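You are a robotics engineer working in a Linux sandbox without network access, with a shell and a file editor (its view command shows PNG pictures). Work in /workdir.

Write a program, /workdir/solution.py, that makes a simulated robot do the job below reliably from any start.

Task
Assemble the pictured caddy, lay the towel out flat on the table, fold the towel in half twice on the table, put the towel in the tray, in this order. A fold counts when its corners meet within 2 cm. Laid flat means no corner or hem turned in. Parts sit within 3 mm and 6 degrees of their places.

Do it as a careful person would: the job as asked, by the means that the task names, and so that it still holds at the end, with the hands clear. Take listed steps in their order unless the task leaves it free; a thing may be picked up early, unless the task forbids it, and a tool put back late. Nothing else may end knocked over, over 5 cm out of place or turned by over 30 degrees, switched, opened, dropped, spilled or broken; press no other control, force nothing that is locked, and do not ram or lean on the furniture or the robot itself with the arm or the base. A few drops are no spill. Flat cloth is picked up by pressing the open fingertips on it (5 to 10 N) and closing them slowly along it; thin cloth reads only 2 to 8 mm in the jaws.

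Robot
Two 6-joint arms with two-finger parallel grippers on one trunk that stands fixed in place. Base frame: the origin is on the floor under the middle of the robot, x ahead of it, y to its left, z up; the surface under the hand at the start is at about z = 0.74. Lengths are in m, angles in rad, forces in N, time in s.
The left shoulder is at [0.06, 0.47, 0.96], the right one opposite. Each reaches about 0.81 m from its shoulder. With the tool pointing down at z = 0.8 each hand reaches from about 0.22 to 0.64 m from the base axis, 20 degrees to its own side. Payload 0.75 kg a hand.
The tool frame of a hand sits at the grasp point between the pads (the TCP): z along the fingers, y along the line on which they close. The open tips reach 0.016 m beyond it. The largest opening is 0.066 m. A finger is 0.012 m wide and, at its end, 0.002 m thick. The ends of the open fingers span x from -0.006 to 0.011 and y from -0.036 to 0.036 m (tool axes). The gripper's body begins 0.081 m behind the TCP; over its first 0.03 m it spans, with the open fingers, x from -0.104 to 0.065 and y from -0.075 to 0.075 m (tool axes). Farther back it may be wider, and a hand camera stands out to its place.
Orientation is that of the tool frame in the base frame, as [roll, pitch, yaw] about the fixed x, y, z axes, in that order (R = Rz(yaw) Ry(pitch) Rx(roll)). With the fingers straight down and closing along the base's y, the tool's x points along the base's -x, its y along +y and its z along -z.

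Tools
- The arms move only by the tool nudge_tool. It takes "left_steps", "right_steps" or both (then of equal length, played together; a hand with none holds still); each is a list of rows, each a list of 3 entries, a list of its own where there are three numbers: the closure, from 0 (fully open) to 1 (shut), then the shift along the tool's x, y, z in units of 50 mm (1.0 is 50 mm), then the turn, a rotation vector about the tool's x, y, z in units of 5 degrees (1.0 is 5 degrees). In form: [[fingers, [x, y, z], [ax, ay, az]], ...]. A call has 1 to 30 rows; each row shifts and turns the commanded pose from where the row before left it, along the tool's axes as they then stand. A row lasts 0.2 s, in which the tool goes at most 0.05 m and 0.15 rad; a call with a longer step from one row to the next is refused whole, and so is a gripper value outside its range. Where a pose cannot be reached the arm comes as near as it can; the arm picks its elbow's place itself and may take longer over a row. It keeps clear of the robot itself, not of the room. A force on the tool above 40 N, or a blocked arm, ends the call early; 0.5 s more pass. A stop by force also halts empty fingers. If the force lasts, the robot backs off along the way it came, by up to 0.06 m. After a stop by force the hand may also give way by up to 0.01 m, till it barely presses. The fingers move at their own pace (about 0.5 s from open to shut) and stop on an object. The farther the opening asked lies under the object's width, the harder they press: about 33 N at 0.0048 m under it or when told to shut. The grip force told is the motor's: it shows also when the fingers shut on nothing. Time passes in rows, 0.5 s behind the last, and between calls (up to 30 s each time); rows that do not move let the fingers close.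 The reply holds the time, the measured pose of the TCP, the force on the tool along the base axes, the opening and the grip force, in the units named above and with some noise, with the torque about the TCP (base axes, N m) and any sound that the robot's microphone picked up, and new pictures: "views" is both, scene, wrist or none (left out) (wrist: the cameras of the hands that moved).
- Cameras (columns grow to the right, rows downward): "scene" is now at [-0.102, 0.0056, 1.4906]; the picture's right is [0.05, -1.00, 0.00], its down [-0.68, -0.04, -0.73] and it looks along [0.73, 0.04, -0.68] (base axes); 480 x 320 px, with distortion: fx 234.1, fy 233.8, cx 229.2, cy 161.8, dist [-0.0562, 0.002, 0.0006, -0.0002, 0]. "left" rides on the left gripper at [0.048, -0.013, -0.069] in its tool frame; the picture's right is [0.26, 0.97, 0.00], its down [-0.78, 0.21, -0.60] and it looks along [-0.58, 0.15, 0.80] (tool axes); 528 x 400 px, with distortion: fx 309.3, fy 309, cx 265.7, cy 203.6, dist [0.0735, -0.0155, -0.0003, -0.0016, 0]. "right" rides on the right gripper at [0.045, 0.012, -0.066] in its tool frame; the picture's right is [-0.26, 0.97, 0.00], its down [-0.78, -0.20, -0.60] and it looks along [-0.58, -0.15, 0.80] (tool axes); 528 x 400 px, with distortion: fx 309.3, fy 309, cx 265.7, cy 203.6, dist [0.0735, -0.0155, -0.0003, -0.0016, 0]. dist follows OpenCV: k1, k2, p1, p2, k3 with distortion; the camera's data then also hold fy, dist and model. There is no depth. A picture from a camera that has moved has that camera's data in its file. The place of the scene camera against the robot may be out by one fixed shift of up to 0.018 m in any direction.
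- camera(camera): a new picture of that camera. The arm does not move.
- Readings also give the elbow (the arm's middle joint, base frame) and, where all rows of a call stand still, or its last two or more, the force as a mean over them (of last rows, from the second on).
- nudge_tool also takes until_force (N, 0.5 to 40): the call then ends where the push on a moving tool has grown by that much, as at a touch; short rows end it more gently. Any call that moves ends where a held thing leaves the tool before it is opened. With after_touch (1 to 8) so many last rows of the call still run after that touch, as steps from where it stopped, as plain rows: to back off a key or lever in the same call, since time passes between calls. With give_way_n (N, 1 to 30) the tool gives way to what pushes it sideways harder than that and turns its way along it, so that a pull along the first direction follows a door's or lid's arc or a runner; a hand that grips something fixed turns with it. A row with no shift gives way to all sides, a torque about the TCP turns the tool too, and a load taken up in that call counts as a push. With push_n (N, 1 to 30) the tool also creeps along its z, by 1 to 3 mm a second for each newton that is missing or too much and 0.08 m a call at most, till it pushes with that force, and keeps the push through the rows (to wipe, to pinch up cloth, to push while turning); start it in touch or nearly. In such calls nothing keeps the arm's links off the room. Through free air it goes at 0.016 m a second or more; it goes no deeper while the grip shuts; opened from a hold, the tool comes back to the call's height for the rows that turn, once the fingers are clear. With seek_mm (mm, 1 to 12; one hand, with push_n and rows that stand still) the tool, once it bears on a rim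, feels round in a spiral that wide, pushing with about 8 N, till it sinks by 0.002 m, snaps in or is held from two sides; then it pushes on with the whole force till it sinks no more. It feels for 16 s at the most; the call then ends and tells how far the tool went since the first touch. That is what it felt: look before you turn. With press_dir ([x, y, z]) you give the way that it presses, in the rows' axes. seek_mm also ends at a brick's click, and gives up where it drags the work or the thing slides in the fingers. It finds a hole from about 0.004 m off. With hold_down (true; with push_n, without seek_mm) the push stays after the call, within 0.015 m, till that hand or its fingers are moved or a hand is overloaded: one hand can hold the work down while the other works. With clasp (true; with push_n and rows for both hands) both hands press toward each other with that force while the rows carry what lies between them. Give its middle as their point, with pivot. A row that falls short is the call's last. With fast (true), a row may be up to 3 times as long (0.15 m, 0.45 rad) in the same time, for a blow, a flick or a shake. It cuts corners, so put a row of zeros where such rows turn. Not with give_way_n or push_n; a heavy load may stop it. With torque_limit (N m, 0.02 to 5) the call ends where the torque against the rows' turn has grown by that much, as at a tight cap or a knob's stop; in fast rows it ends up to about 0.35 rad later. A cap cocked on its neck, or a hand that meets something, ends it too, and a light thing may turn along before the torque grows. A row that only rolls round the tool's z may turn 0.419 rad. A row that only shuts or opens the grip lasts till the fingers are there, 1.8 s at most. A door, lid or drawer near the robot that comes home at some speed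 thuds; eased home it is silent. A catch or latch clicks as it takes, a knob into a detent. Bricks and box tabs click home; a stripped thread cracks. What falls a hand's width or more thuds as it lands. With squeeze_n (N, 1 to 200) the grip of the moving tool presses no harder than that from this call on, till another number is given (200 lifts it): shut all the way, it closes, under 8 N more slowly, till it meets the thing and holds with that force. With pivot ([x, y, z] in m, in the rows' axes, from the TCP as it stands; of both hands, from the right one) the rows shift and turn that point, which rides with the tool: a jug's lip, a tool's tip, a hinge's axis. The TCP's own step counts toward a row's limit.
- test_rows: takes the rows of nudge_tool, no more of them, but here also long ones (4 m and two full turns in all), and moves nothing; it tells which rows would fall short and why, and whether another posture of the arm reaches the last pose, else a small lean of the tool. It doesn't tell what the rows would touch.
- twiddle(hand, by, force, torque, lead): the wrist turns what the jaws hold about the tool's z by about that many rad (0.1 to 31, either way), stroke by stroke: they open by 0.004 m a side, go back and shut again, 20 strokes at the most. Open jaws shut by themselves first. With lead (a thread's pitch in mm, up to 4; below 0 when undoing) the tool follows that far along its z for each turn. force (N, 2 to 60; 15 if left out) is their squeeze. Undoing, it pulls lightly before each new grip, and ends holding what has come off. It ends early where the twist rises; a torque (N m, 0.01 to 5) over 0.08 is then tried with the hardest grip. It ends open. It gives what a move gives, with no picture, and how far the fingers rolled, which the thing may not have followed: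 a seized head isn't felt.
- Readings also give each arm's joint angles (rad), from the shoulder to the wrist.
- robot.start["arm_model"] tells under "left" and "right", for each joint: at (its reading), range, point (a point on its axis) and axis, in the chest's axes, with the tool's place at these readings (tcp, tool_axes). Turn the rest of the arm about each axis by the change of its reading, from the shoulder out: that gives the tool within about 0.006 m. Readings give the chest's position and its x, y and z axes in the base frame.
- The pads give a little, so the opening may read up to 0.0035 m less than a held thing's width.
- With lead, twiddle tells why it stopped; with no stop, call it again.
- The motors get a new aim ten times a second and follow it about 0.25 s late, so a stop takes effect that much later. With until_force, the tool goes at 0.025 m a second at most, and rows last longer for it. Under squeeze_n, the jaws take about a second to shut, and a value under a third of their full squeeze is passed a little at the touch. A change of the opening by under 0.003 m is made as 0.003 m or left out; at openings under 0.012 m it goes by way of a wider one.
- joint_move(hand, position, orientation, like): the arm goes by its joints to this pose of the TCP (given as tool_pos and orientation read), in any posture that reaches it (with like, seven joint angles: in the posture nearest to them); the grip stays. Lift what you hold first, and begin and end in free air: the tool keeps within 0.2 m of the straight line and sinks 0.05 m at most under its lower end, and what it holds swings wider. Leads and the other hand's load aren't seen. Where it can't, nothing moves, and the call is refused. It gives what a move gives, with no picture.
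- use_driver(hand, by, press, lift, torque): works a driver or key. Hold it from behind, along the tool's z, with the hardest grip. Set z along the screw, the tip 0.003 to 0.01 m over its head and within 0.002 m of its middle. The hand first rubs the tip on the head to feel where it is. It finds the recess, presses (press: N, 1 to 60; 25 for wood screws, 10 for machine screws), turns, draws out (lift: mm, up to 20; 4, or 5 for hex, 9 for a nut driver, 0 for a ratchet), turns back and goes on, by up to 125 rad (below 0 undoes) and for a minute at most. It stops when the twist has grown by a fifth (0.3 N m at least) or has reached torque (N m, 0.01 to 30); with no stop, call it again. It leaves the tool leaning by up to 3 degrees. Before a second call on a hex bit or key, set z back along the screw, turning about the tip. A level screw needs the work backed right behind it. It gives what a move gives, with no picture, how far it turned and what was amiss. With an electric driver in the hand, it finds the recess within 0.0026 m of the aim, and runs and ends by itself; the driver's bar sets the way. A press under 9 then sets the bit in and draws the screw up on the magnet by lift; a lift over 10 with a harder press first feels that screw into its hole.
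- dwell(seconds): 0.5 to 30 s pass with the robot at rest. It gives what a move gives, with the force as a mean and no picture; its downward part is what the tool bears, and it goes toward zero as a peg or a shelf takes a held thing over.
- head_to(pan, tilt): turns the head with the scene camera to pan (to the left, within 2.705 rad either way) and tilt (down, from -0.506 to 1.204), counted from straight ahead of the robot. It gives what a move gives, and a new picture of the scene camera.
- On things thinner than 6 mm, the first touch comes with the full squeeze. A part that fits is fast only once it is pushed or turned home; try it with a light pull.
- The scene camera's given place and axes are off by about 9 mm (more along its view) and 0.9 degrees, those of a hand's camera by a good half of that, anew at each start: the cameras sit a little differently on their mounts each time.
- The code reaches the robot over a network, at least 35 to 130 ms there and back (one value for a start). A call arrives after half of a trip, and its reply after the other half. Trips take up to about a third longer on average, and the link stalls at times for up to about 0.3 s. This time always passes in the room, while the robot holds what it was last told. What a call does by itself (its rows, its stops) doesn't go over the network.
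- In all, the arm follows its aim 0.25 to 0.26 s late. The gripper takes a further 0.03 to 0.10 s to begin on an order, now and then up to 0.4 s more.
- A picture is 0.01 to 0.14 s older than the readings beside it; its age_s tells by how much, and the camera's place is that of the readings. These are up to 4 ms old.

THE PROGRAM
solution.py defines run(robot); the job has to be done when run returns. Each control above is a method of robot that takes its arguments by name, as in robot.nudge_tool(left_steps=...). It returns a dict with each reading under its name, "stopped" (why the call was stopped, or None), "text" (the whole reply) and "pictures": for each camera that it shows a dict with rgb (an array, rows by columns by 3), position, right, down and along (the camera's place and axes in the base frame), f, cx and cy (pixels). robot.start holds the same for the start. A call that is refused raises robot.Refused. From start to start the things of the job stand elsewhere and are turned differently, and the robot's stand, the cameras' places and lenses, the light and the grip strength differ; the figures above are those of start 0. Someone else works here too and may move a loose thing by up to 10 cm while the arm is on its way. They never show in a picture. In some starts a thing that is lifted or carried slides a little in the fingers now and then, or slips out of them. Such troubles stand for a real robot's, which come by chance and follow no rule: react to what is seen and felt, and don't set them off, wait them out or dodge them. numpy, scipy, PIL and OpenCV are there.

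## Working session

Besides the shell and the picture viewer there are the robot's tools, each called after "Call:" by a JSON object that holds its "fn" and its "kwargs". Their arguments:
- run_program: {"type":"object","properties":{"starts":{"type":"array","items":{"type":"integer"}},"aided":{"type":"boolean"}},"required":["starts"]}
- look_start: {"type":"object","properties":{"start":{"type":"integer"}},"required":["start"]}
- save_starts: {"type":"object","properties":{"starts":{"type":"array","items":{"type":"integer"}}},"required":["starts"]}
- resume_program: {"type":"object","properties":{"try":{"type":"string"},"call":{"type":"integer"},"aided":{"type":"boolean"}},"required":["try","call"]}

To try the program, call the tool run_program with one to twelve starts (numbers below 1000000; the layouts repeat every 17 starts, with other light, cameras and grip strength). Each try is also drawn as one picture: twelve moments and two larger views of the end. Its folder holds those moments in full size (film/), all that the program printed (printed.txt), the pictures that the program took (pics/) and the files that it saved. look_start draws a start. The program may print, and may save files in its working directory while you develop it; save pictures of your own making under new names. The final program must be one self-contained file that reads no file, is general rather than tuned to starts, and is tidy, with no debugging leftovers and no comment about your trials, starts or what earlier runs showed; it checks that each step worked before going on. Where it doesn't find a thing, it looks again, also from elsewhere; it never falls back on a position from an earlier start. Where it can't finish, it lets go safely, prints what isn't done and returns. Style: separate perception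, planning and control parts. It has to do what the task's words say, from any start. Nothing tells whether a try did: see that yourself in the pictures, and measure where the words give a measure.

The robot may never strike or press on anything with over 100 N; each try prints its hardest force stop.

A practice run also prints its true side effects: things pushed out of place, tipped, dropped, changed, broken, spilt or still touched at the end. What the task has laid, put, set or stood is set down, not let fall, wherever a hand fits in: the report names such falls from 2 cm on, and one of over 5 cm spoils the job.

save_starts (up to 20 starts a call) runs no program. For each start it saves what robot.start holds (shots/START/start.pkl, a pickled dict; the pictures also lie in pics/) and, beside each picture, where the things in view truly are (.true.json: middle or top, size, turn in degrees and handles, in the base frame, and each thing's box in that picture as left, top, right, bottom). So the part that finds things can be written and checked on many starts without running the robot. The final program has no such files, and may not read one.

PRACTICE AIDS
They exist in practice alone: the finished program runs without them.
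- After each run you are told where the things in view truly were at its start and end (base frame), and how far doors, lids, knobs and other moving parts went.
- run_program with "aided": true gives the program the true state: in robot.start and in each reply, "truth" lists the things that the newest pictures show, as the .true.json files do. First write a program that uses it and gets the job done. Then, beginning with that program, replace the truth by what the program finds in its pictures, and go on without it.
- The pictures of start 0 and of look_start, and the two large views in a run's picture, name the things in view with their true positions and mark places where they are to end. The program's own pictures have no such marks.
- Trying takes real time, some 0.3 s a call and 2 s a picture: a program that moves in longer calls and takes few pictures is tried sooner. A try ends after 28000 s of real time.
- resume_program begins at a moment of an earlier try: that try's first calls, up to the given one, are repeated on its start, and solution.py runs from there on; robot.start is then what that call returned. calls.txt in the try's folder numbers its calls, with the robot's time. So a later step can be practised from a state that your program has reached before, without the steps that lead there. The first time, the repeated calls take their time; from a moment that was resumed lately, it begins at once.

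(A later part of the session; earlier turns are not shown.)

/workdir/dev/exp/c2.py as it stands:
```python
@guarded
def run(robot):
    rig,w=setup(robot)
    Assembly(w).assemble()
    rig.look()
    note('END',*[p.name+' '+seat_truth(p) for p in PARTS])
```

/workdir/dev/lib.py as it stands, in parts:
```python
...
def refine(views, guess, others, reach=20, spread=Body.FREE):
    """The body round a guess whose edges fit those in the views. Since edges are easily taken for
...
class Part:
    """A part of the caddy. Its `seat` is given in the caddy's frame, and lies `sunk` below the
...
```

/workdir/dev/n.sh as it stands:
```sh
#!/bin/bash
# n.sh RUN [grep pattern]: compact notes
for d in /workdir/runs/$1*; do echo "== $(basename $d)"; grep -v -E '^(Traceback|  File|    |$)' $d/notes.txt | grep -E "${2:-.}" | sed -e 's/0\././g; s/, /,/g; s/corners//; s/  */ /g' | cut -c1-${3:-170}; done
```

Call:
{"fn": "run_program", "kwargs": {"starts": [0,2,3,7,9,11], "aided": true}}

```text
start 0: the program ran to its end; ended at 280 s after 100 calls; force stops 0; side effects: none; picture: runs/035_start0/film.png
truly, at the start (base frame, m): sink caddy middle [0.32, -0.445, 0.751], turned -92.0 degrees; soap grid middle [0.445, -0.431, 0.758], turned -84.0 degrees; brush cup middle [0.457, -0.567, 0.773], turned 96.0 degrees; olive soap middle [0.575, -0.41, 0.76], turned -93.0 degrees; pot brush middle [0.642, -0.639, 0.756], turned 52.0 degrees; towel middle [0.507, 0.237, 0.761], its own corners [[0.552, 0.225, 0.741], [0.433, 0.115, 0.752], [0.53, 0.194, 0.797], [0.53, 0.418, 0.741]], 25% lying open; table top [0.645, -0.41, 0.74], turned 90.0 degrees; towel tray top [0.474, -0.194, 0.744], turned -96.0 degrees; tray middle [0.474, -0.194, 0.754], turned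 -96.0 degrees; yellow soap board middle [0.496, -0.469, 0.744], turned -84.0 degrees
truly, at the end (base frame, m): sink caddy middle [0.32, -0.445, 0.751], turned -92.0 degrees; soap grid middle [0.378, -0.419, 0.767], turned 10.0 degrees; brush cup middle [0.457, -0.567, 0.773], turned 96.0 degrees; olive soap middle [0.575, -0.41, 0.76], turned -93.0 degrees; pot brush middle [0.642, -0.639, 0.756], turned 52.0 degrees; towel middle [0.507, 0.237, 0.761], its own corners [[0.552, 0.225, 0.741], [0.433, 0.115, 0.752], [0.53, 0.194, 0.797], [0.53, 0.418, 0.741]], 25% lying open; table top [0.645, -0.41, 0.74], turned 90.0 degrees; towel tray top [0.474, -0.194, 0.744], turned -96.0 degrees; yellow soap board middle [0.496, -0.469, 0.744], turned -84.0 degrees
EXC Failure('the soap grid could not be put in its place')

start 2: the program ran to its end; ended at 996 s after 358 calls; force stops 1, the hardest at 42 N; side effects: none; picture: runs/035_start2/film.png
truly, at the start (base frame, m): sink caddy middle [0.326, -0.555, 0.751], turned 109.0 degrees; soap grid middle [0.405, -0.396, 0.754], turned 16.0 degrees; brush cup middle [0.578, -0.541, 0.773], turned -121.0 degrees; olive soap middle [0.581, -0.392, 0.76], turned -74.0 degrees; pot brush middle [0.642, -0.472, 0.776], turned -90.0 degrees; towel middle [0.513, 0.254, 0.763], its own corners [[0.561, 0.186, 0.749], [0.472, 0.136, 0.742], [0.566, 0.244, 0.769], [0.57, 0.442, 0.741]], 24% lying open; table top [0.645, -0.41, 0.74], turned 90.0 degrees; towel tray top [0.425, -0.187, 0.744], turned -89.0 degrees; tray middle [0.425, -0.187, 0.754], turned -89.0 degrees; yellow soap board middle [0.505, -0.465, 0.744], turned -90.0 degrees
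truly, at the end (base frame, m): sink caddy middle [0.326, -0.557, 0.751], turned 108.0 degrees; soap grid middle [0.337, -0.59, 0.764], turned -72.0 degrees; brush cup middle [0.312, -0.511, 0.779], turned 151.0 degrees; olive soap middle [0.335, -0.589, 0.786], turned -72.0 degrees; pot brush middle [0.502, -0.63, 0.757], turned 126.0 degrees; towel middle [0.513, 0.254, 0.763], its own corners [[0.561, 0.186, 0.749], [0.472, 0.136, 0.742], [0.566, 0.244, 0.769], [0.57, 0.442, 0.741]], 24% lying open; table top [0.645, -0.41, 0.74], turned 90.0 degrees; towel tray top [0.425, -0.187, 0.744], turned -89.0 degrees; yellow soap board middle [0.497, -0.465, 0.744], turned -91.0 degrees; yellow t-shirt middle [0.474, -1.1, 0.762], its own corners (two of the hem, then the upper outer ends) [[0.524, -1.076, 0.743], [0.47, -1.106, 0.742], [0.441, -1.038, 0.741], [0.518, -1.215, 0.741]], the middle of its top edge [0.428, -1.135, 0.742], 22% lying open
EXC Failure('the brush could not be put in its place')

start 3: the program ran to its end; ended at 434 s after 196 calls; force stops 2, the hardest at 60 N; side effects: none; picture: runs/035_start3/film.png
truly, at the start (base frame, m): sink caddy middle [0.319, -0.424, 0.751], turned -62.0 degrees; soap grid middle [0.44, -0.306, 0.758], turned 89.0 degrees; brush cup middle [0.454, -0.474, 0.77], turned -71.0 degrees; olive soap middle [0.566, -0.333, 0.76], turned -179.0 degrees; pot brush middle [0.552, -0.405, 0.79], turned 113.0 degrees; towel middle [0.513, 0.357, 0.765], its own corners [[0.578, 0.318, 0.742], [0.455, 0.25, 0.769], [0.497, 0.309, 0.809], [0.583, 0.545, 0.741]], 24% lying open; table top [0.645, -0.31, 0.74], turned 90.0 degrees; towel tray top [0.469, -0.088, 0.744], turned -106.0 degrees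; tray middle [0.469, -0.088, 0.754], turned -106.0 degrees; yellow soap board middle [0.505, -0.365, 0.744], turned -90.0 degrees
truly, at the end (base frame, m): sink caddy middle [0.32, -0.425, 0.751], turned -62.0 degrees; soap grid middle [0.306, -0.395, 0.764], turned -62.0 degrees; brush cup middle [0.344, -0.467, 0.779], turned 15.0 degrees; olive soap middle [0.304, -0.397, 0.786], turned 118.0 degrees; pot brush middle [0.556, -0.404, 0.79], turned 112.0 degrees; towel middle [0.513, 0.357, 0.765], its own corners [[0.578, 0.318, 0.742], [0.455, 0.25, 0.769], [0.497, 0.309, 0.809], [0.583, 0.545, 0.741]], 24% lying open; table top [0.645, -0.31, 0.74], turned 90.0 degrees; towel tray top [0.469, -0.088, 0.744], turned -106.0 degrees; yellow soap board middle [0.509, -0.364, 0.744], turned -90.0 degrees; yellow t-shirt middle [0.473, -1.0, 0.762], its own corners (two of the hem, then the upper outer ends) [[0.524, -0.977, 0.743], [0.469, -1.006, 0.742], [0.441, -0.938, 0.741], [0.517, -1.115, 0.741]], the middle of its top edge [0.428, -1.035, 0.742], 22% lying open
EXC Stopped('a move was stopped: stopped in row 10 (right hand): the force on the tool passed its limit

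start 7: the program ran to its end; ended at 517 s after 188 calls; force stops 0; side effects: none; picture: runs/035_start7/film.png
truly, at the start (base frame, m): sink caddy middle [0.379, -0.559, 0.751], turned -87.0 degrees; soap grid middle [0.501, -0.402, 0.758], turned -77.0 degrees; brush cup middle [0.481, -0.574, 0.77], turned -91.0 degrees; olive soap middle [0.652, -0.455, 0.759], turned -107.0 degrees; pot brush middle [0.503, -0.492, 0.79], turned -51.0 degrees; towel middle [0.525, 0.265, 0.759], its own corners [[0.573, 0.225, 0.742], [0.458, 0.17, 0.741], [0.546, 0.24, 0.786], [0.646, 0.442, 0.741]], 28% lying open; table top [0.695, -0.41, 0.74], turned 90.0 degrees; towel tray top [0.518, -0.202, 0.744], turned -93.0 degrees; yellow soap board middle [0.555, -0.465, 0.744], turned -90.0 degrees; tray middle [0.518, -0.202, 0.754], turned -93.0 degrees
truly, at the end (base frame, m): sink caddy middle [0.38, -0.559, 0.751], turned -88.0 degrees; soap grid middle [0.378, -0.526, 0.764], turned -88.0 degrees; brush cup middle [0.381, -0.607, 0.779], turned -26.0 degrees; olive soap middle [0.377, -0.525, 0.786], turned 92.0 degrees; pot brush middle [0.383, -0.609, 0.8], turned -87.0 degrees; towel middle [0.525, 0.265, 0.759], its own corners [[0.573, 0.225, 0.742], [0.458, 0.17, 0.741], [0.546, 0.24, 0.786], [0.646, 0.442, 0.741]], 28% lying open; table top [0.695, -0.41, 0.74], turned 90.0 degrees; towel tray top [0.518, -0.202, 0.744], turned -93.0 degrees; yellow soap board middle [0.555, -0.465, 0.744], turned -90.0 degrees; tray middle [0.518, -0.202, 0.754], turned -93.0 degrees
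EXC Failure('the brush could not be put in its place')

start 9: the program ran to its end; ended at 463 s after 172 calls; force stops 0; side effects: none; picture: runs/035_start9/film.png
truly, at the start (base frame, m): sink caddy middle [0.329, -0.448, 0.751], turned -96.0 degrees; soap grid middle [0.435, -0.399, 0.758], turned -9.0 degrees; brush cup middle [0.477, -0.501, 0.773], turned -177.0 degrees; olive soap middle [0.591, -0.353, 0.76], turned 151.0 degrees; pot brush middle [0.684, -0.427, 0.756], turned 66.0 degrees; towel middle [0.465, 0.296, 0.76], its own corners [[0.483, 0.225, 0.741], [0.348, 0.272, 0.744], [0.39, 0.323, 0.762], [0.62, 0.426, 0.741]], 27% lying open; table top [0.645, -0.36, 0.74], turned 90.0 degrees; towel tray top [0.454, -0.139, 0.744], turned -78.0 degrees; tray middle [0.454, -0.139, 0.754], turned -78.0 degrees; yellow soap board middle [0.504, -0.422, 0.744], turned -95.0 degrees
truly, at the end (base frame, m): sink caddy middle [0.33, -0.446, 0.751], turned -97.0 degrees; soap grid middle [0.335, -0.411, 0.764], turned 83.0 degrees; brush cup middle [0.325, -0.493, 0.779], turned -177.0 degrees; olive soap middle [0.336, -0.411, 0.786], turned -97.0 degrees; pot brush middle [0.506, -0.587, 0.756], turned -70.0 degrees; towel middle [0.465, 0.296, 0.76], its own corners [[0.483, 0.225, 0.741], [0.348, 0.272, 0.744], [0.39, 0.323, 0.762], [0.62, 0.426, 0.741]], 27% lying open; table top [0.645, -0.36, 0.74], turned 90.0 degrees; towel tray top [0.454, -0.139, 0.744], turned -78.0 degrees; yellow soap board middle [0.504, -0.422, 0.744], turned -95.0 degrees
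EXC Failure('the brush could not be put in its place')

start 11: the program ran to its end; ended at 560 s after 195 calls; force stops 0; side effects: none; picture: runs/035_start11/film.png
truly, at the start (base frame, m): sink caddy middle [0.33, -0.482, 0.751], turned -113.0 degrees; soap grid middle [0.493, -0.434, 0.758], turned 21.0 degrees; brush cup middle [0.445, -0.548, 0.773], turned 9.0 degrees; olive soap middle [0.601, -0.382, 0.759], turned -8.0 degrees; pot brush middle [0.686, -0.56, 0.756], turned -93.0 degrees; towel middle [0.452, 0.231, 0.76], its own corners [[0.522, 0.176, 0.754], [0.42, 0.11, 0.744], [0.375, 0.26, 0.76], [0.525, 0.378, 0.741]], 25% lying open; table top [0.645, -0.41, 0.74], turned 90.0 degrees; towel tray top [0.458, -0.19, 0.744], turned -88.0 degrees; tray middle [0.458, -0.19, 0.754], turned -88.0 degrees; yellow soap board middle [0.505, -0.465, 0.744], turned -90.0 degrees
truly, at the end (base frame, m): sink caddy middle [0.332, -0.481, 0.751], turned -111.0 degrees; soap grid middle [0.345, -0.449, 0.764], turned 69.0 degrees; brush cup middle [0.316, -0.526, 0.779], turned 8.0 degrees; olive soap middle [0.345, -0.449, 0.786], turned 69.0 degrees; pot brush middle [0.316, -0.526, 0.8], turned 54.0 degrees; towel middle [0.452, 0.231, 0.76], its own corners [[0.522, 0.176, 0.754], [0.42, 0.11, 0.744], [0.375, 0.26, 0.76], [0.525, 0.378, 0.741]], 25% lying open; table top [0.645, -0.41, 0.74], turned 90.0 degrees; towel tray top [0.458, -0.19, 0.744], turned -88.0 degrees; yellow soap board middle [0.505, -0.465, 0.744], turned -90.0 degrees; tray middle [0.458, -0.19, 0.754], turned -88.0 degrees
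EXC Failure('the brush could not be put in its place')
```

```bash
cd /workdir/dev && ./n.sh 035 'survey|SITS|RETRY|END|Fail|Error|stop|wall' 170
```

```text
== 035_start0
survey # 11 cadd c.20 [0,1,0] t0/0 y.3 cup c.19 [0,1,-2] t1/0 soap c.27 [1,1,-2] t3/0 y1.2 grid c.17 [0,1,-2] t0/0 y-.3 brus c.11 [237,197,3] t94/96
RETRY # 19 the soap grid has slipped in the fingers <- assemble move insert check_load
survey # 32 cadd c.19 [0,0,0] t0/0 y-.2 cup c.19 [0,1,-1] t1/0 soap c.26 [1,1,-2] t4/0 y1.1 grid c.17 [0,1,-1] t1/0 y-.1 brus c.10 [223,197,8] t89/96
RETRY # 38 the soap grid has slipped in the fingers <- assemble move insert check_load
 stop # 39 stopped in row 16 (right hand): the held thing left the tool; the comm
survey # 50 cadd c.17 [1,1,0] t0/0 y-.3 cup c.19 [0,1,0] t1/0 soap c.24 [1,1,-2] t2/0 y.5 grid c.05 [-60,14,6] t8/12 y79.2 brus c.13 [-2,0,-1] t100/96
RETRY # 50 the soap grid or the caddy was not found <- assemble move
survey # 60 cadd c.17 [0,0,0] t0/0 y-.3 cup c.19 [0,1,-2] t1/0 soap c.25 [1,1,-3] t4/0 y1.6 grid c.05 [10,-2,-3] t11/12 y85.1 brus c.09 [237,192,3] t96/96
RETRY # 60 the soap grid or the caddy was not found <- assemble move
survey # 70 cadd c.17 [1,1,0] t0/0 y-.4 cup c.17 [-2,2,1] t3/0 soap c.24 [1,1,-2] t2/0 y.5 grid c.04 [15,-4,-6] t11/12 y88.6 brus c.13 [-2,0,0] t99/96
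RETRY # 70 the soap grid or the caddy was not found <- assemble move
survey # 80 cadd c.18 [0,0,0] t0/0 y-.2 cup c.19 [0,1,-1] t1/0 soap c.26 [1,1,-2] t3/0 y.9 grid c.05 [13,-2,-7] t12/12 y86.5 brus c.11 [0,0,-3] t100/96
RETRY # 80 the soap grid or the caddy was not found <- assemble move
survey # 90 cadd c.18 [1,1,0] t0/0 y-.3 cup c.18 [0,1,0] t1/0 soap c.24 [1,2,-2] t1/0 y-.1 grid c.04 [16,-4,-5] t10/12 y87.9 brus c.14 [-1,0,-1] t99/96
RETRY # 90 the soap grid or the caddy was not found <- assemble move
survey # 100 cadd c.18 [0,1,0] t0/0 y-.2 cup c.19 [0,1,-2] t1/0 soap c.25 [1,1,-3] t4/0 y1.2 grid c.05 [13,-2,-7] t14/12 y86.6 brus c.10 [218,196,7] t94/96
<run_path>.Failure: the soap grid could not be put in its place
wall 396 cpu 75
== 035_start11
survey # 11 cadd c.22 [0,-1,0] t0/0 y.6 cup c.20 [1,-1,-1] t1/0 soap c.28 [0,0,-1] t13/11 y.2 grid c.13 [0,0,-1] t1/0 y-.1 brus c.09 [3,6,-7] t101/96
SITS # 28 t 78 soap grid [-1.2,.7,-.7] a.9 TRUE [-1.1,.6] foot 14 tilt 0 yaw 0
SITS # 50 t 136 cup [.5,.8,-2.2] a.9 TRUE [1.3,.6] foot 14 tilt 0
SITS # 70 t 189 soap [-2.2,1.7,-1.6] a.1 TRUE [-.2,1.6] foot 34 tilt 0 yaw 0
SITS # 89 t 241 soap [-.2,.4,-1.5] a.6 TRUE [.2,.7] foot 34 tilt 0 yaw 0
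RETRY # 89 the brush is out of reach <- assemble move stopover
survey # 99 cadd c.17 [0,-1,0] t0/0 y.1 brus c.14 [1,-2,-2] t96/96
SITS # 176 t 506 brush [.2,2.6,.8] a1.3 TRUE [.4,.3] foot 18 tilt 0
SITS # 195 t 560 brush [-.7,2.4,1.3] a1.1 TRUE [.0,1.2] foot 18 tilt 0
<run_path>.Failure: the brush could not be put in its place
wall 745 cpu 74
== 035_start2
survey # 11 cadd c.19 [1,0,0] t0/0 y.5 cup c.19 [1,1,-1] t1/0 soap c.24 [1,1,-2] t1/0 y.5 grid c.14 [0,1,-1] t8/9 y.5 brus c.15 [2,1,-2] t62/63
 stop # 17 stopped in row 5 (right hand): the held thing left the tool; the comma
RETRY # 17 a move was stopped: stopped in row 5 (right hand): the held thing left the tool; the commanded pose is now the measured one <- assemble move pick_up play
survey # 30 cadd c.19 [1,0,0] t0/0 y.6 cup c.17 [1,0,-1] t1/0 soap c.23 [1,1,-2] t2/0 y.6 grid c.15 [1,0,-2] t9/9 y.7 brus c.16 [2,0,-2] t62/63
SITS # 44 t 120 soap grid [-1.2,-.1,-2.7] a1.3 TRUE [-.1,.3] foot 14 tilt 0 yaw 0
RETRY # 51 the cup was not caught <- assemble move pick_up
survey # 61 cadd c.13 [0,0,0] t0/0 y.6 cup c.18 [1,0,-1] t90/90 soap c.24 [1,1,-2] t1/0 y.6 brus c.07 [212,-22,-8] t95/67
RETRY # 77 the cup does not go into its seat <- assemble move insert
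survey # 89 cadd c.18 [0,0,0] t0/0 y.1 cup c.19 [1,0,-2] t91/90 soap c.23 [1,0,-3] t3/0 y1.4 brus c.08 [-6,3,-7] t94/67
RETRY # 105 the cup does not go into its seat <- assemble move insert
survey # 117 cadd c.13 [0,1,0] t0/0 y.5 cup c.19 [1,0,-1] t90/90 soap c.23 [1,1,-2] t2/0 y.8 brus c.09 [-7,2,-4] t89/67
RETRY # 133 the cup does not go into its seat <- assemble move insert
survey # 145 cadd c.15 [1,1,0] t0/0 y.1 cup c.18 [2,1,-3] t91/90 soap c.22 [0,1,-3] t1/0 y1.5 brus c.08 [-6,2,-8] t96/67
 stop # 152 stopped in row 5 (right hand): the held thing left the tool; the comma
RETRY # 152 a move was stopped: stopped in row 5 (right hand): the held thing left the tool; the commanded pose is now the measured one <- assemble move pick_up play
survey # 163 cadd c.13 [1,1,0] t0/0 y.4 cup c.19 [1,0,-2] t89/90 soap c.23 [1,1,-3] t2/0 y.8 brus c.09 [218,-12,-12] t98/67
SITS # 178 t 494 cup [.0,-.3,-2.8] a1.5 TRUE [.7,-.8] foot 14 tilt 180
SITS # 200 t 549 soap [-3.8,3.9,-2.4] a2.1 TRUE [-1.9,4.2] foot 34 tilt 0 yaw -2
RETRY # 211 the soap was not caught <- assemble move pick_up
survey # 221 cadd c.10 [1,1,0] t0/0 y.8 soap c.22 [1,0,-2] t1/0 y.0 brus c.08 [-5,-1,-7] t92/68
RETRY # 228 the soap was not caught <- assemble move pick_up
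 stop # 230 stopped in row 3 (right hand): the force on the tool passed its limit 
survey # 241 cadd c.09 [0,1,0] t0/0 y.1 soap c.23 [1,-1,-2] t1/0 y.8 brus c.09 [206,-6,-8] t95/68
SITS # 258 t 686 soap [-.6,.7,-2.3] a.7 TRUE [1.5,1.3] foot 34 tilt 0 yaw 0
RETRY # 258 the brush is out of reach <- assemble move stopover
survey # 268 cadd c.16 [0,0,0] t0/0 y-.0 brus c.03 [59,287,12] t69/68
RETRY # 268 the brush or the caddy was not found <- assemble move
survey # 278 cadd c.14 [0,1,0] t0/0 y-.1 brus c.09 [-5,3,-8] t93/68
 stop # 285 stopped in row 4 (right hand): the held thing left the tool; the comma
RETRY # 288 the brush was not caught <- assemble move pick_up
survey # 299 cadd c.16 [0,0,0] t0/0 y-.0 brus c.17 [3,1,-2] t89/87
 stop # 306 stopped in row 18 (right hand): the held thing left the tool; the comm
RETRY # 306 a move was stopped: stopped in row 18 (right hand): the held thing left the tool; the commanded pose is now the measured one <- assemble move go play
survey # 317 cadd c.14 [0,1,0] t0/0 y-.3 brus c.16 [1,0,-2] t103/100
<run_path>.Failure: the brush could not be put in its place
wall 1325 cpu 139
== 035_start3
survey # 11 cadd c.21 [2,-2,0] t0/0 y.6 cup c.20 [1,-2,0] t14/14 soap c.24 [2,0,-3] t0/0 y.3 grid c.18 [-1,2,4] t1/0 y.4 brus c.19 [2,-1,-1] t0/0
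SITS # 29 t 76 soap grid [.8,.5,1.0] a1.1 TRUE [2.1,.4] foot 14 tilt 0 yaw 0
RETRY # 33 the right arm cannot reach [ .46 -.48 .79] <- assemble move pick_up settle line
survey # 47 cadd c.09 [1,-3,0] t0/0 y.4 cup c.17 [2,-1,3] t16/14 soap c.18 [3,1,-2] t3/0 y-.6 brus c.16 [4,-2,-2] t1/0
RETRY # 49 the cup is not where it was expected <- assemble move pick_up track
survey # 59 cadd c.08 [2,-4,0] t0/0 y2.2 cup c.09 [-7,7,10] t19/14 soap c.12 [1,0,-2] t2/0 y-2.5 brus c.07 [12,-5,-11] t59/0
RETRY # 60 the cup is not where it was expected <- assemble move pick_up track
survey # 74 cadd c.09 [3,-5,0] t0/0 y1.8 cup c.09 [-6,8,10] t19/14 soap c.12 [1,0,-2] t2/0 y-1.9 brus c.08 [12,-5,-11] t60/0
RETRY # 75 the cup is not where it was expected <- assemble move pick_up track
survey # 85 cadd c.11 [1,-1,0] t0/0 y.2 cup c.19 [1,-2,0] t14/14 soap c.23 [2,0,-3] t4/0 y.4 brus c.19 [2,-1,-1] t0/0
SITS # 107 t 238 cup [.7,.3,.8] a.6 TRUE [.7,1.5] foot 14 tilt 0
RETRY # 109 the soap is not where it was expected <- assemble move pick_up track
survey # 123 cadd c.14 [2,-2,0] t0/0 y.4 soap c.12 [2,0,-3] t2/0 y-2.3 brus c.08 [12,-5,-13] t61/0
RETRY # 124 the soap is not where it was expected <- assemble move pick_up track
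survey # 134 cadd c.12 [1,-1,0] t0/0 y.6 soap c.23 [2,0,-3] t1/0 y.7 brus c.19 [2,-1,0] t0/0
 stop # 143 stopped in row 9 (right hand): the force on the tool passed its limit 
RETRY # 143 a move was stopped: stopped in row 9 (right hand): the force on the tool passed its limit at 60 N (the readings are from after the stop); the commanded pose i
survey # 156 cadd c.12 [2,-2,0] t0/0 y.7 soap c.22 [1,0,-3] t1/0 y1.0 brus c.19 [1,-1,0] t1/0
SITS # 176 t 394 soap [1.3,-2.0,.4] a1.2 TRUE [2.5,-1.0] foot 34 tilt 0 yaw 0
RETRY # 188 the soap was not caught <- assemble move pick_up
 stop # 196 stopped in row 10 (right hand): the force on the tool passed its limit
<run_path>.Failure: the soap was not caught
<run_path>.Stopped: a move was stopped: stopped in row 10 (right hand): the force on the tool passed its limit at 40 N (the readings are from after the stop); the command
wall 590 cpu 64
== 035_start7
survey # 11 cadd c.20 [0,-1,0] t0/0 y-.9 cup c.20 [0,-2,0] t14/14 soap c.25 [0,-1,-3] t10/13 y-1.2 grid c.18 [1,0,-2] t0/0 y-.6 brus c.23 [1,-1,0] t1/0
SITS # 25 t 75 soap grid [.7,.9,-2.4] a.8 TRUE [1.7,.2] foot 14 tilt 0 yaw 0
SITS # 41 t 128 cup [1.1,1.2,-.4] a1.9 TRUE [.3,.3] foot 14 tilt 0
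SITS # 58 t 178 soap [.3,-.5,-1.3] a.3 TRUE [.6,-1.8] foot 34 tilt 0 yaw 0
SITS # 80 t 236 brush [2.3,1.3,3.2] a2.4 TRUE [2.4,1.3] foot 18 tilt 0
RETRY # 81 the brush is not where it was expected <- assemble move pick_up track
survey # 91 cadd c.15 [-1,-2,0] t0/0 y-.1 brus c.11 [1,-2,0] t1/0
SITS # 111 t 318 brush [-1.9,-1.1,2.9] a2.1 TRUE [-2.7,-1.6] foot 18 tilt 0
RETRY # 112 the brush is not where it was expected <- assemble move pick_up track
survey # 122 cadd c.16 [-1,-1,0] t0/0 y.0 brus c.13 [1,-3,0] t0/0
SITS # 144 t 402 brush [-2.2,-3.3,2.4] a2.8 TRUE [-2.8,-3.6] foot 18 tilt 0
SITS # 166 t 460 brush [-.9,-2.9,3.0] a3.0 TRUE [-.8,-3.6] foot 18 tilt 0
SITS # 188 t 517 brush [2.0,2.2,2.5] a1.8 TRUE [2.4,1.3] foot 18 tilt 0
<run_path>.Failure: the brush could not be put in its place
wall 658 cpu 43
== 035_start9
survey # 11 cadd c.22 [0,-1,0] t0/0 y-.3 cup c.20 [-1,1,1] t3/0 soap c.29 [0,0,-1] t3/0 y1.1 grid c.16 [0,0,0] t0/0 y-.2 brus c.13 [2,0,-3] t100/96
SITS # 30 t 78 soap grid [-.7,.3,-.9] a.8 TRUE [-.6,.7] foot 14 tilt 0 yaw 0
SITS # 46 t 125 cup [-.7,1.0,1.3] a.4 TRUE [-.4,.8] foot 14 tilt 0
SITS # 65 t 176 soap [-.8,.9,.3] a.4 TRUE [-.8,1.7] foot 34 tilt 0 yaw 0
 stop # 73 stopped in row 9 (right hand): the held thing left the tool; the comma
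RETRY # 73 a move was stopped: stopped in row 9 (right hand): the held thing left the tool; the commanded pose is now the measured one <- assemble move go play
survey # 84 cadd c.17 [0,-1,0] t0/0 y-.2 brus c.11 [1,-2,0] t96/97
 stop # 151 stopped in row 5 (right hand): the held thing left the tool; the comma
RETRY # 151 a move was stopped: stopped in row 5 (right hand): the held thing left the tool; the commanded pose is now the measured one <- assemble move pick_up play
survey # 162 cadd c.17 [0,-1,0] t0/0 y-.2 brus c.08 [307,161,23] t58/96
RETRY # 162 the brush is out of reach <- assemble move stopover
survey # 172 cadd c.17 [0,-1,0] t0/0 y-.2 brus c.08 [214,330,13] t97/96
<run_path>.Failure: the brush could not be put in its place
wall 602 cpu 71
```

```bash
cd /workdir/dev
./n.sh 035_start0 . 150 | head -14; ./n.sh 035_start3 . 150 | grep -v survey | head -50; ./n.sh 035_start11 . 130 | tail -42 | grep -v ' cad '
```

```text
== 035_start0
survey # 11 cadd c.20 [0,1,0] t0/0 y.3 cup c.19 [0,1,-2] t1/0 soap c.27 [1,1,-2] t3/0 y1.2 grid c.17 [0,1,-2] t0/0 y-.3 brus c.11 [237,197,3] t94/96
 track # 12 grid c.21 [1,0,-2] t0/0 y-.4
 picked # 16 w .055 pitch -.0
 load # 18 grid c.28 [0,0,-1] t0/0 y-.1 inhand [0,1,1] [0,0,0]
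 cad 1 cadd c.18 [0,0,0] t0/0 y-.1 173
RETRY # 19 the soap grid has slipped in the fingers <- assemble move insert check_load
survey # 32 cadd c.19 [0,0,0] t0/0 y-.2 cup c.19 [0,1,-1] t1/0 soap c.26 [1,1,-2] t4/0 y1.1 grid c.17 [0,1,-1] t1/0 y-.1 brus c.10 [223,197,8] t89/96
 track # 33 grid c.21 [1,1,-1] t1/0 y-.3
 picked # 36 w .055 pitch -.0
 load # 37 grid c.29 [0,0,-2] t1/1 y-.8 inhand [0,1,0] [0,0,1]
 cad 1 cadd c.18 [0,0,0] t0/0 y-.1 172
RETRY # 38 the soap grid has slipped in the fingers <- assemble move insert check_load
 stop # 39 stopped in row 16 (right hand): the held thing left the tool; the comm
== 035_start3
 track # 12 grid c.21 [0,-2,1] t1/0 y1.2
 picked # 16 w .0549 pitch -.0
 load # 17 grid c.23 [1,0,4] t2/1 y.7 inhand [0,1,1] [2,0,1]
 cad 1 cadd c.28 [4,-1,0] t0/0 y.5 137
 load # 18 grid c.23 [1,0,1] t10/9 y.1 inhand [-1,1,3] [2,0,1]
 in # 22 [2.4,.2,.3] F [-2.7,-.6,7.9]
 track # 29 grid c.17 [2,-2,1] t1/0 y.4
 cad 3 cadd c.14 [2,-3,0] t0/0 y.2 647
 track # 29 grid c.17 [1,-2,2] t1/0 y.5
 cad 3 cadd c.14 [2,-3,0] t0/0 y-.0 644
SITS # 29 t 76 soap grid [.8,.5,1.0] a1.1 TRUE [2.1,.4] foot 14 tilt 0 yaw 0
 track # 31 cup c.20 [4,0,0] t14/14
RETRY # 33 the right arm cannot reach [ .46 -.48 .79] <- assemble move pick_up settle line
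RETRY # 49 the cup is not where it was expected <- assemble move pick_up track
RETRY # 60 the cup is not where it was expected <- assemble move pick_up track
RETRY # 75 the cup is not where it was expected <- assemble move pick_up track
 track # 86 cup c.19 [2,-1,0] t14/14
 picked # 92 w .0497 pitch .0
 load # 93 cup c.17 [3,-2,-2] t1/1 inhand [3,0,-5] [0,1,-1]
 cad 1 cadd c.18 [2,-1,0] t0/0 y.2 144
 load # 94 cup c.26 [1,-1,0] t10/10 inhand [4,1,-9] [0,1,-2]
 in # 101 [4.3,-.3,-3.2] F [-11.8,.3,3.1]
 track # 107 cup c.20 [2,0,1] t1/0
 cad 3 cadd c.20 [2,0,0] t0/0 y.8 534
 track # 107 cup c.20 [1,0,2] t1/0
 cad 3 cadd c.20 [2,0,0] t0/0 y.8 527
SITS # 107 t 238 cup [.7,.3,.8] a.6 TRUE [.7,1.5] foot 14 tilt 0
RETRY # 109 the soap is not where it was expected <- assemble move pick_up track
RETRY # 124 the soap is not where it was expected <- assemble move pick_up track
 track # 135 soap c.29 [0,0,-3] t1/0 y.8
 picked # 141 w .043 pitch -.0
 load # 142 soap c.18 [5,-5,-2] t2/3 y-.1 inhand [-4,1,-5] [0,1,0]
 cad 1 cadd c.22 [3,-1,0] t0/0 y.2 96
 stop # 143 stopped in row 9 (right hand): the force on the tool passed its limit 
RETRY # 143 a move was stopped: stopped in row 9 (right hand): the force on the tool passed its limit at 60 N (the readings are from after the stop); 
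 track # 157 soap c.27 [0,1,-3] t1/0 y1.1
 picked # 163 w .0434 pitch -.0
 load # 164 soap c.33 [2,-1,2] t3/3 y.6 inhand [2,1,3] [-3,1,0]
 cad 1 cadd c.19 [3,0,0] t0/0 y.3 108
 load # 165 soap c.29 [2,0,1] t0/0 y1.0 inhand [2,1,3] [-3,1,0]
 in # 169 [.3,.2,-.2] F [2.5,1.0,6.1]
 track # 176 soap c.22 [1,-2,1] t1/0 y.4
 cad 3 cadd c.12 [2,-3,0] t0/0 y.2 506
 track # 176 soap c.22 [1,-2,1] t1/0 y.6
 cad 3 cadd c.12 [2,-3,0] t0/0 y.2 504
SITS # 176 t 394 soap [1.3,-2.0,.4] a1.2 TRUE [2.5,-1.0] foot 34 tilt 0 yaw 0
 track # 178 soap c.24 [1,2,1] t1/0 y.8
RETRY # 188 the soap was not caught <- assemble move pick_up
 stop # 196 stopped in row 10 (right hand): the force on the tool passed its limit
RETRY # 89 the brush is out of reach <- assemble move stopover
survey # 99 cadd c.17 [0,-1,0] t0/0 y.1 brus c.14 [1,-2,-2] t96/96
 track # 100 brus c.12 [1,0,-2] t96/96
 picked # 105 w .0352 pitch -1.9
 load # 106 brus c.19 [2,-2,-2] t96/97 inhand [0,1,1] [0,1,1]
 track # 113 brus c.10 [3,-1,1] t100/96
 track # 114 brus c.15 [-2,0,0] t100/96
 picked # 120 w .0356 pitch 1.5
 load # 121 brus c.21 [-3,-2,-1] t91/93 inhand [2,1,4] [0,5,0]
 track # 128 brus c.12 [0,0,-2] t97/96
 track # 129 brus c.19 [-1,0,-2] t97/96
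 picked # 135 w .0352 pitch 1.3
 load # 136 brus c.23 [-3,-2,-1] t93/95 inhand [5,1,1] [-2,2,2]
 track # 143 brus c.12 [1,0,-5] t97/96
 track # 144 brus c.19 [0,0,-3] t97/96
 picked # 150 w .0352 pitch 1.6
 load # 151 brus c.21 [-1,-1,-1] t95/94 inhand [3,1,-1] [-1,1,0]
 track # 158 brus c.11 [-2,-1,-1] t96/96
 track # 159 brus c.18 [-2,-2,-1] t96/96
 picked # 163 w .024 pitch 1.1
 load # 164 brus c.18 [2,0,0] t1/1 inhand [-1,1,-1] [1,1,1]
 load # 165 brus c.19 [2,0,0] t0/2 inhand [-1,1,-1] [1,1,1]
 in # 170 [1.5,.2,.6] F [-4.1,.3,1.8]
 track # 176 brus c.10 [2,-3,1] t0/0
 track # 176 brus c.10 [2,-3,1] t1/0
SITS # 176 t 506 brush [.2,2.6,.8] a1.3 TRUE [.4,.3] foot 18 tilt 0
 track # 177 brus c.09 [1,-1,1] t1/0
 picked # 180 w .0245 pitch .0
 load # 181 brus c.18 [0,0,1] t2/1 inhand [1,1,-1] [0,-2,0]
 load # 182 brus c.17 [1,0,2] t0/0 inhand [2,1,-2] [0,-2,0]
 in # 189 [2.3,1.8,1.5] F [-7.1,2.4,1.2]
 track # 195 brus c.11 [2,-2,1] t1/0
 track # 195 brus c.11 [2,-2,1] t1/0
SITS # 195 t 560 brush [-.7,2.4,1.3] a1.1 TRUE [.0,1.2] foot 18 tilt 0
<run_path>.Failure: the brush could not be put in its place
wall 745 cpu 74
```

```bash
cd /workdir; wc -l src/*; ls runs | tail -20
```

```text
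    26 src/00_head.py
   170 src/10_geometry.py
   418 src/20_fit.py
   144 src/22_things.py
   125 src/23_parts.py
   194 src/24_cloth.py
   136 src/30_planning.py
    22 src/32_lane.py
   146 src/34_grasps.py
   242 src/40_control.py
    92 src/42_cloth.py
    65 src/50_task.py
   216 src/52_caddy.py
   362 src/54_towel.py
  2358 total
033_start12
033_start13
033_start14
033_start16
033_start2
033_start3
033_start4
033_start6
033_start7
033_start9
034_start0
034_start3
034_start6
034_start9
035_start0
035_start11
035_start2
035_start3
035_start7
035_start9
```

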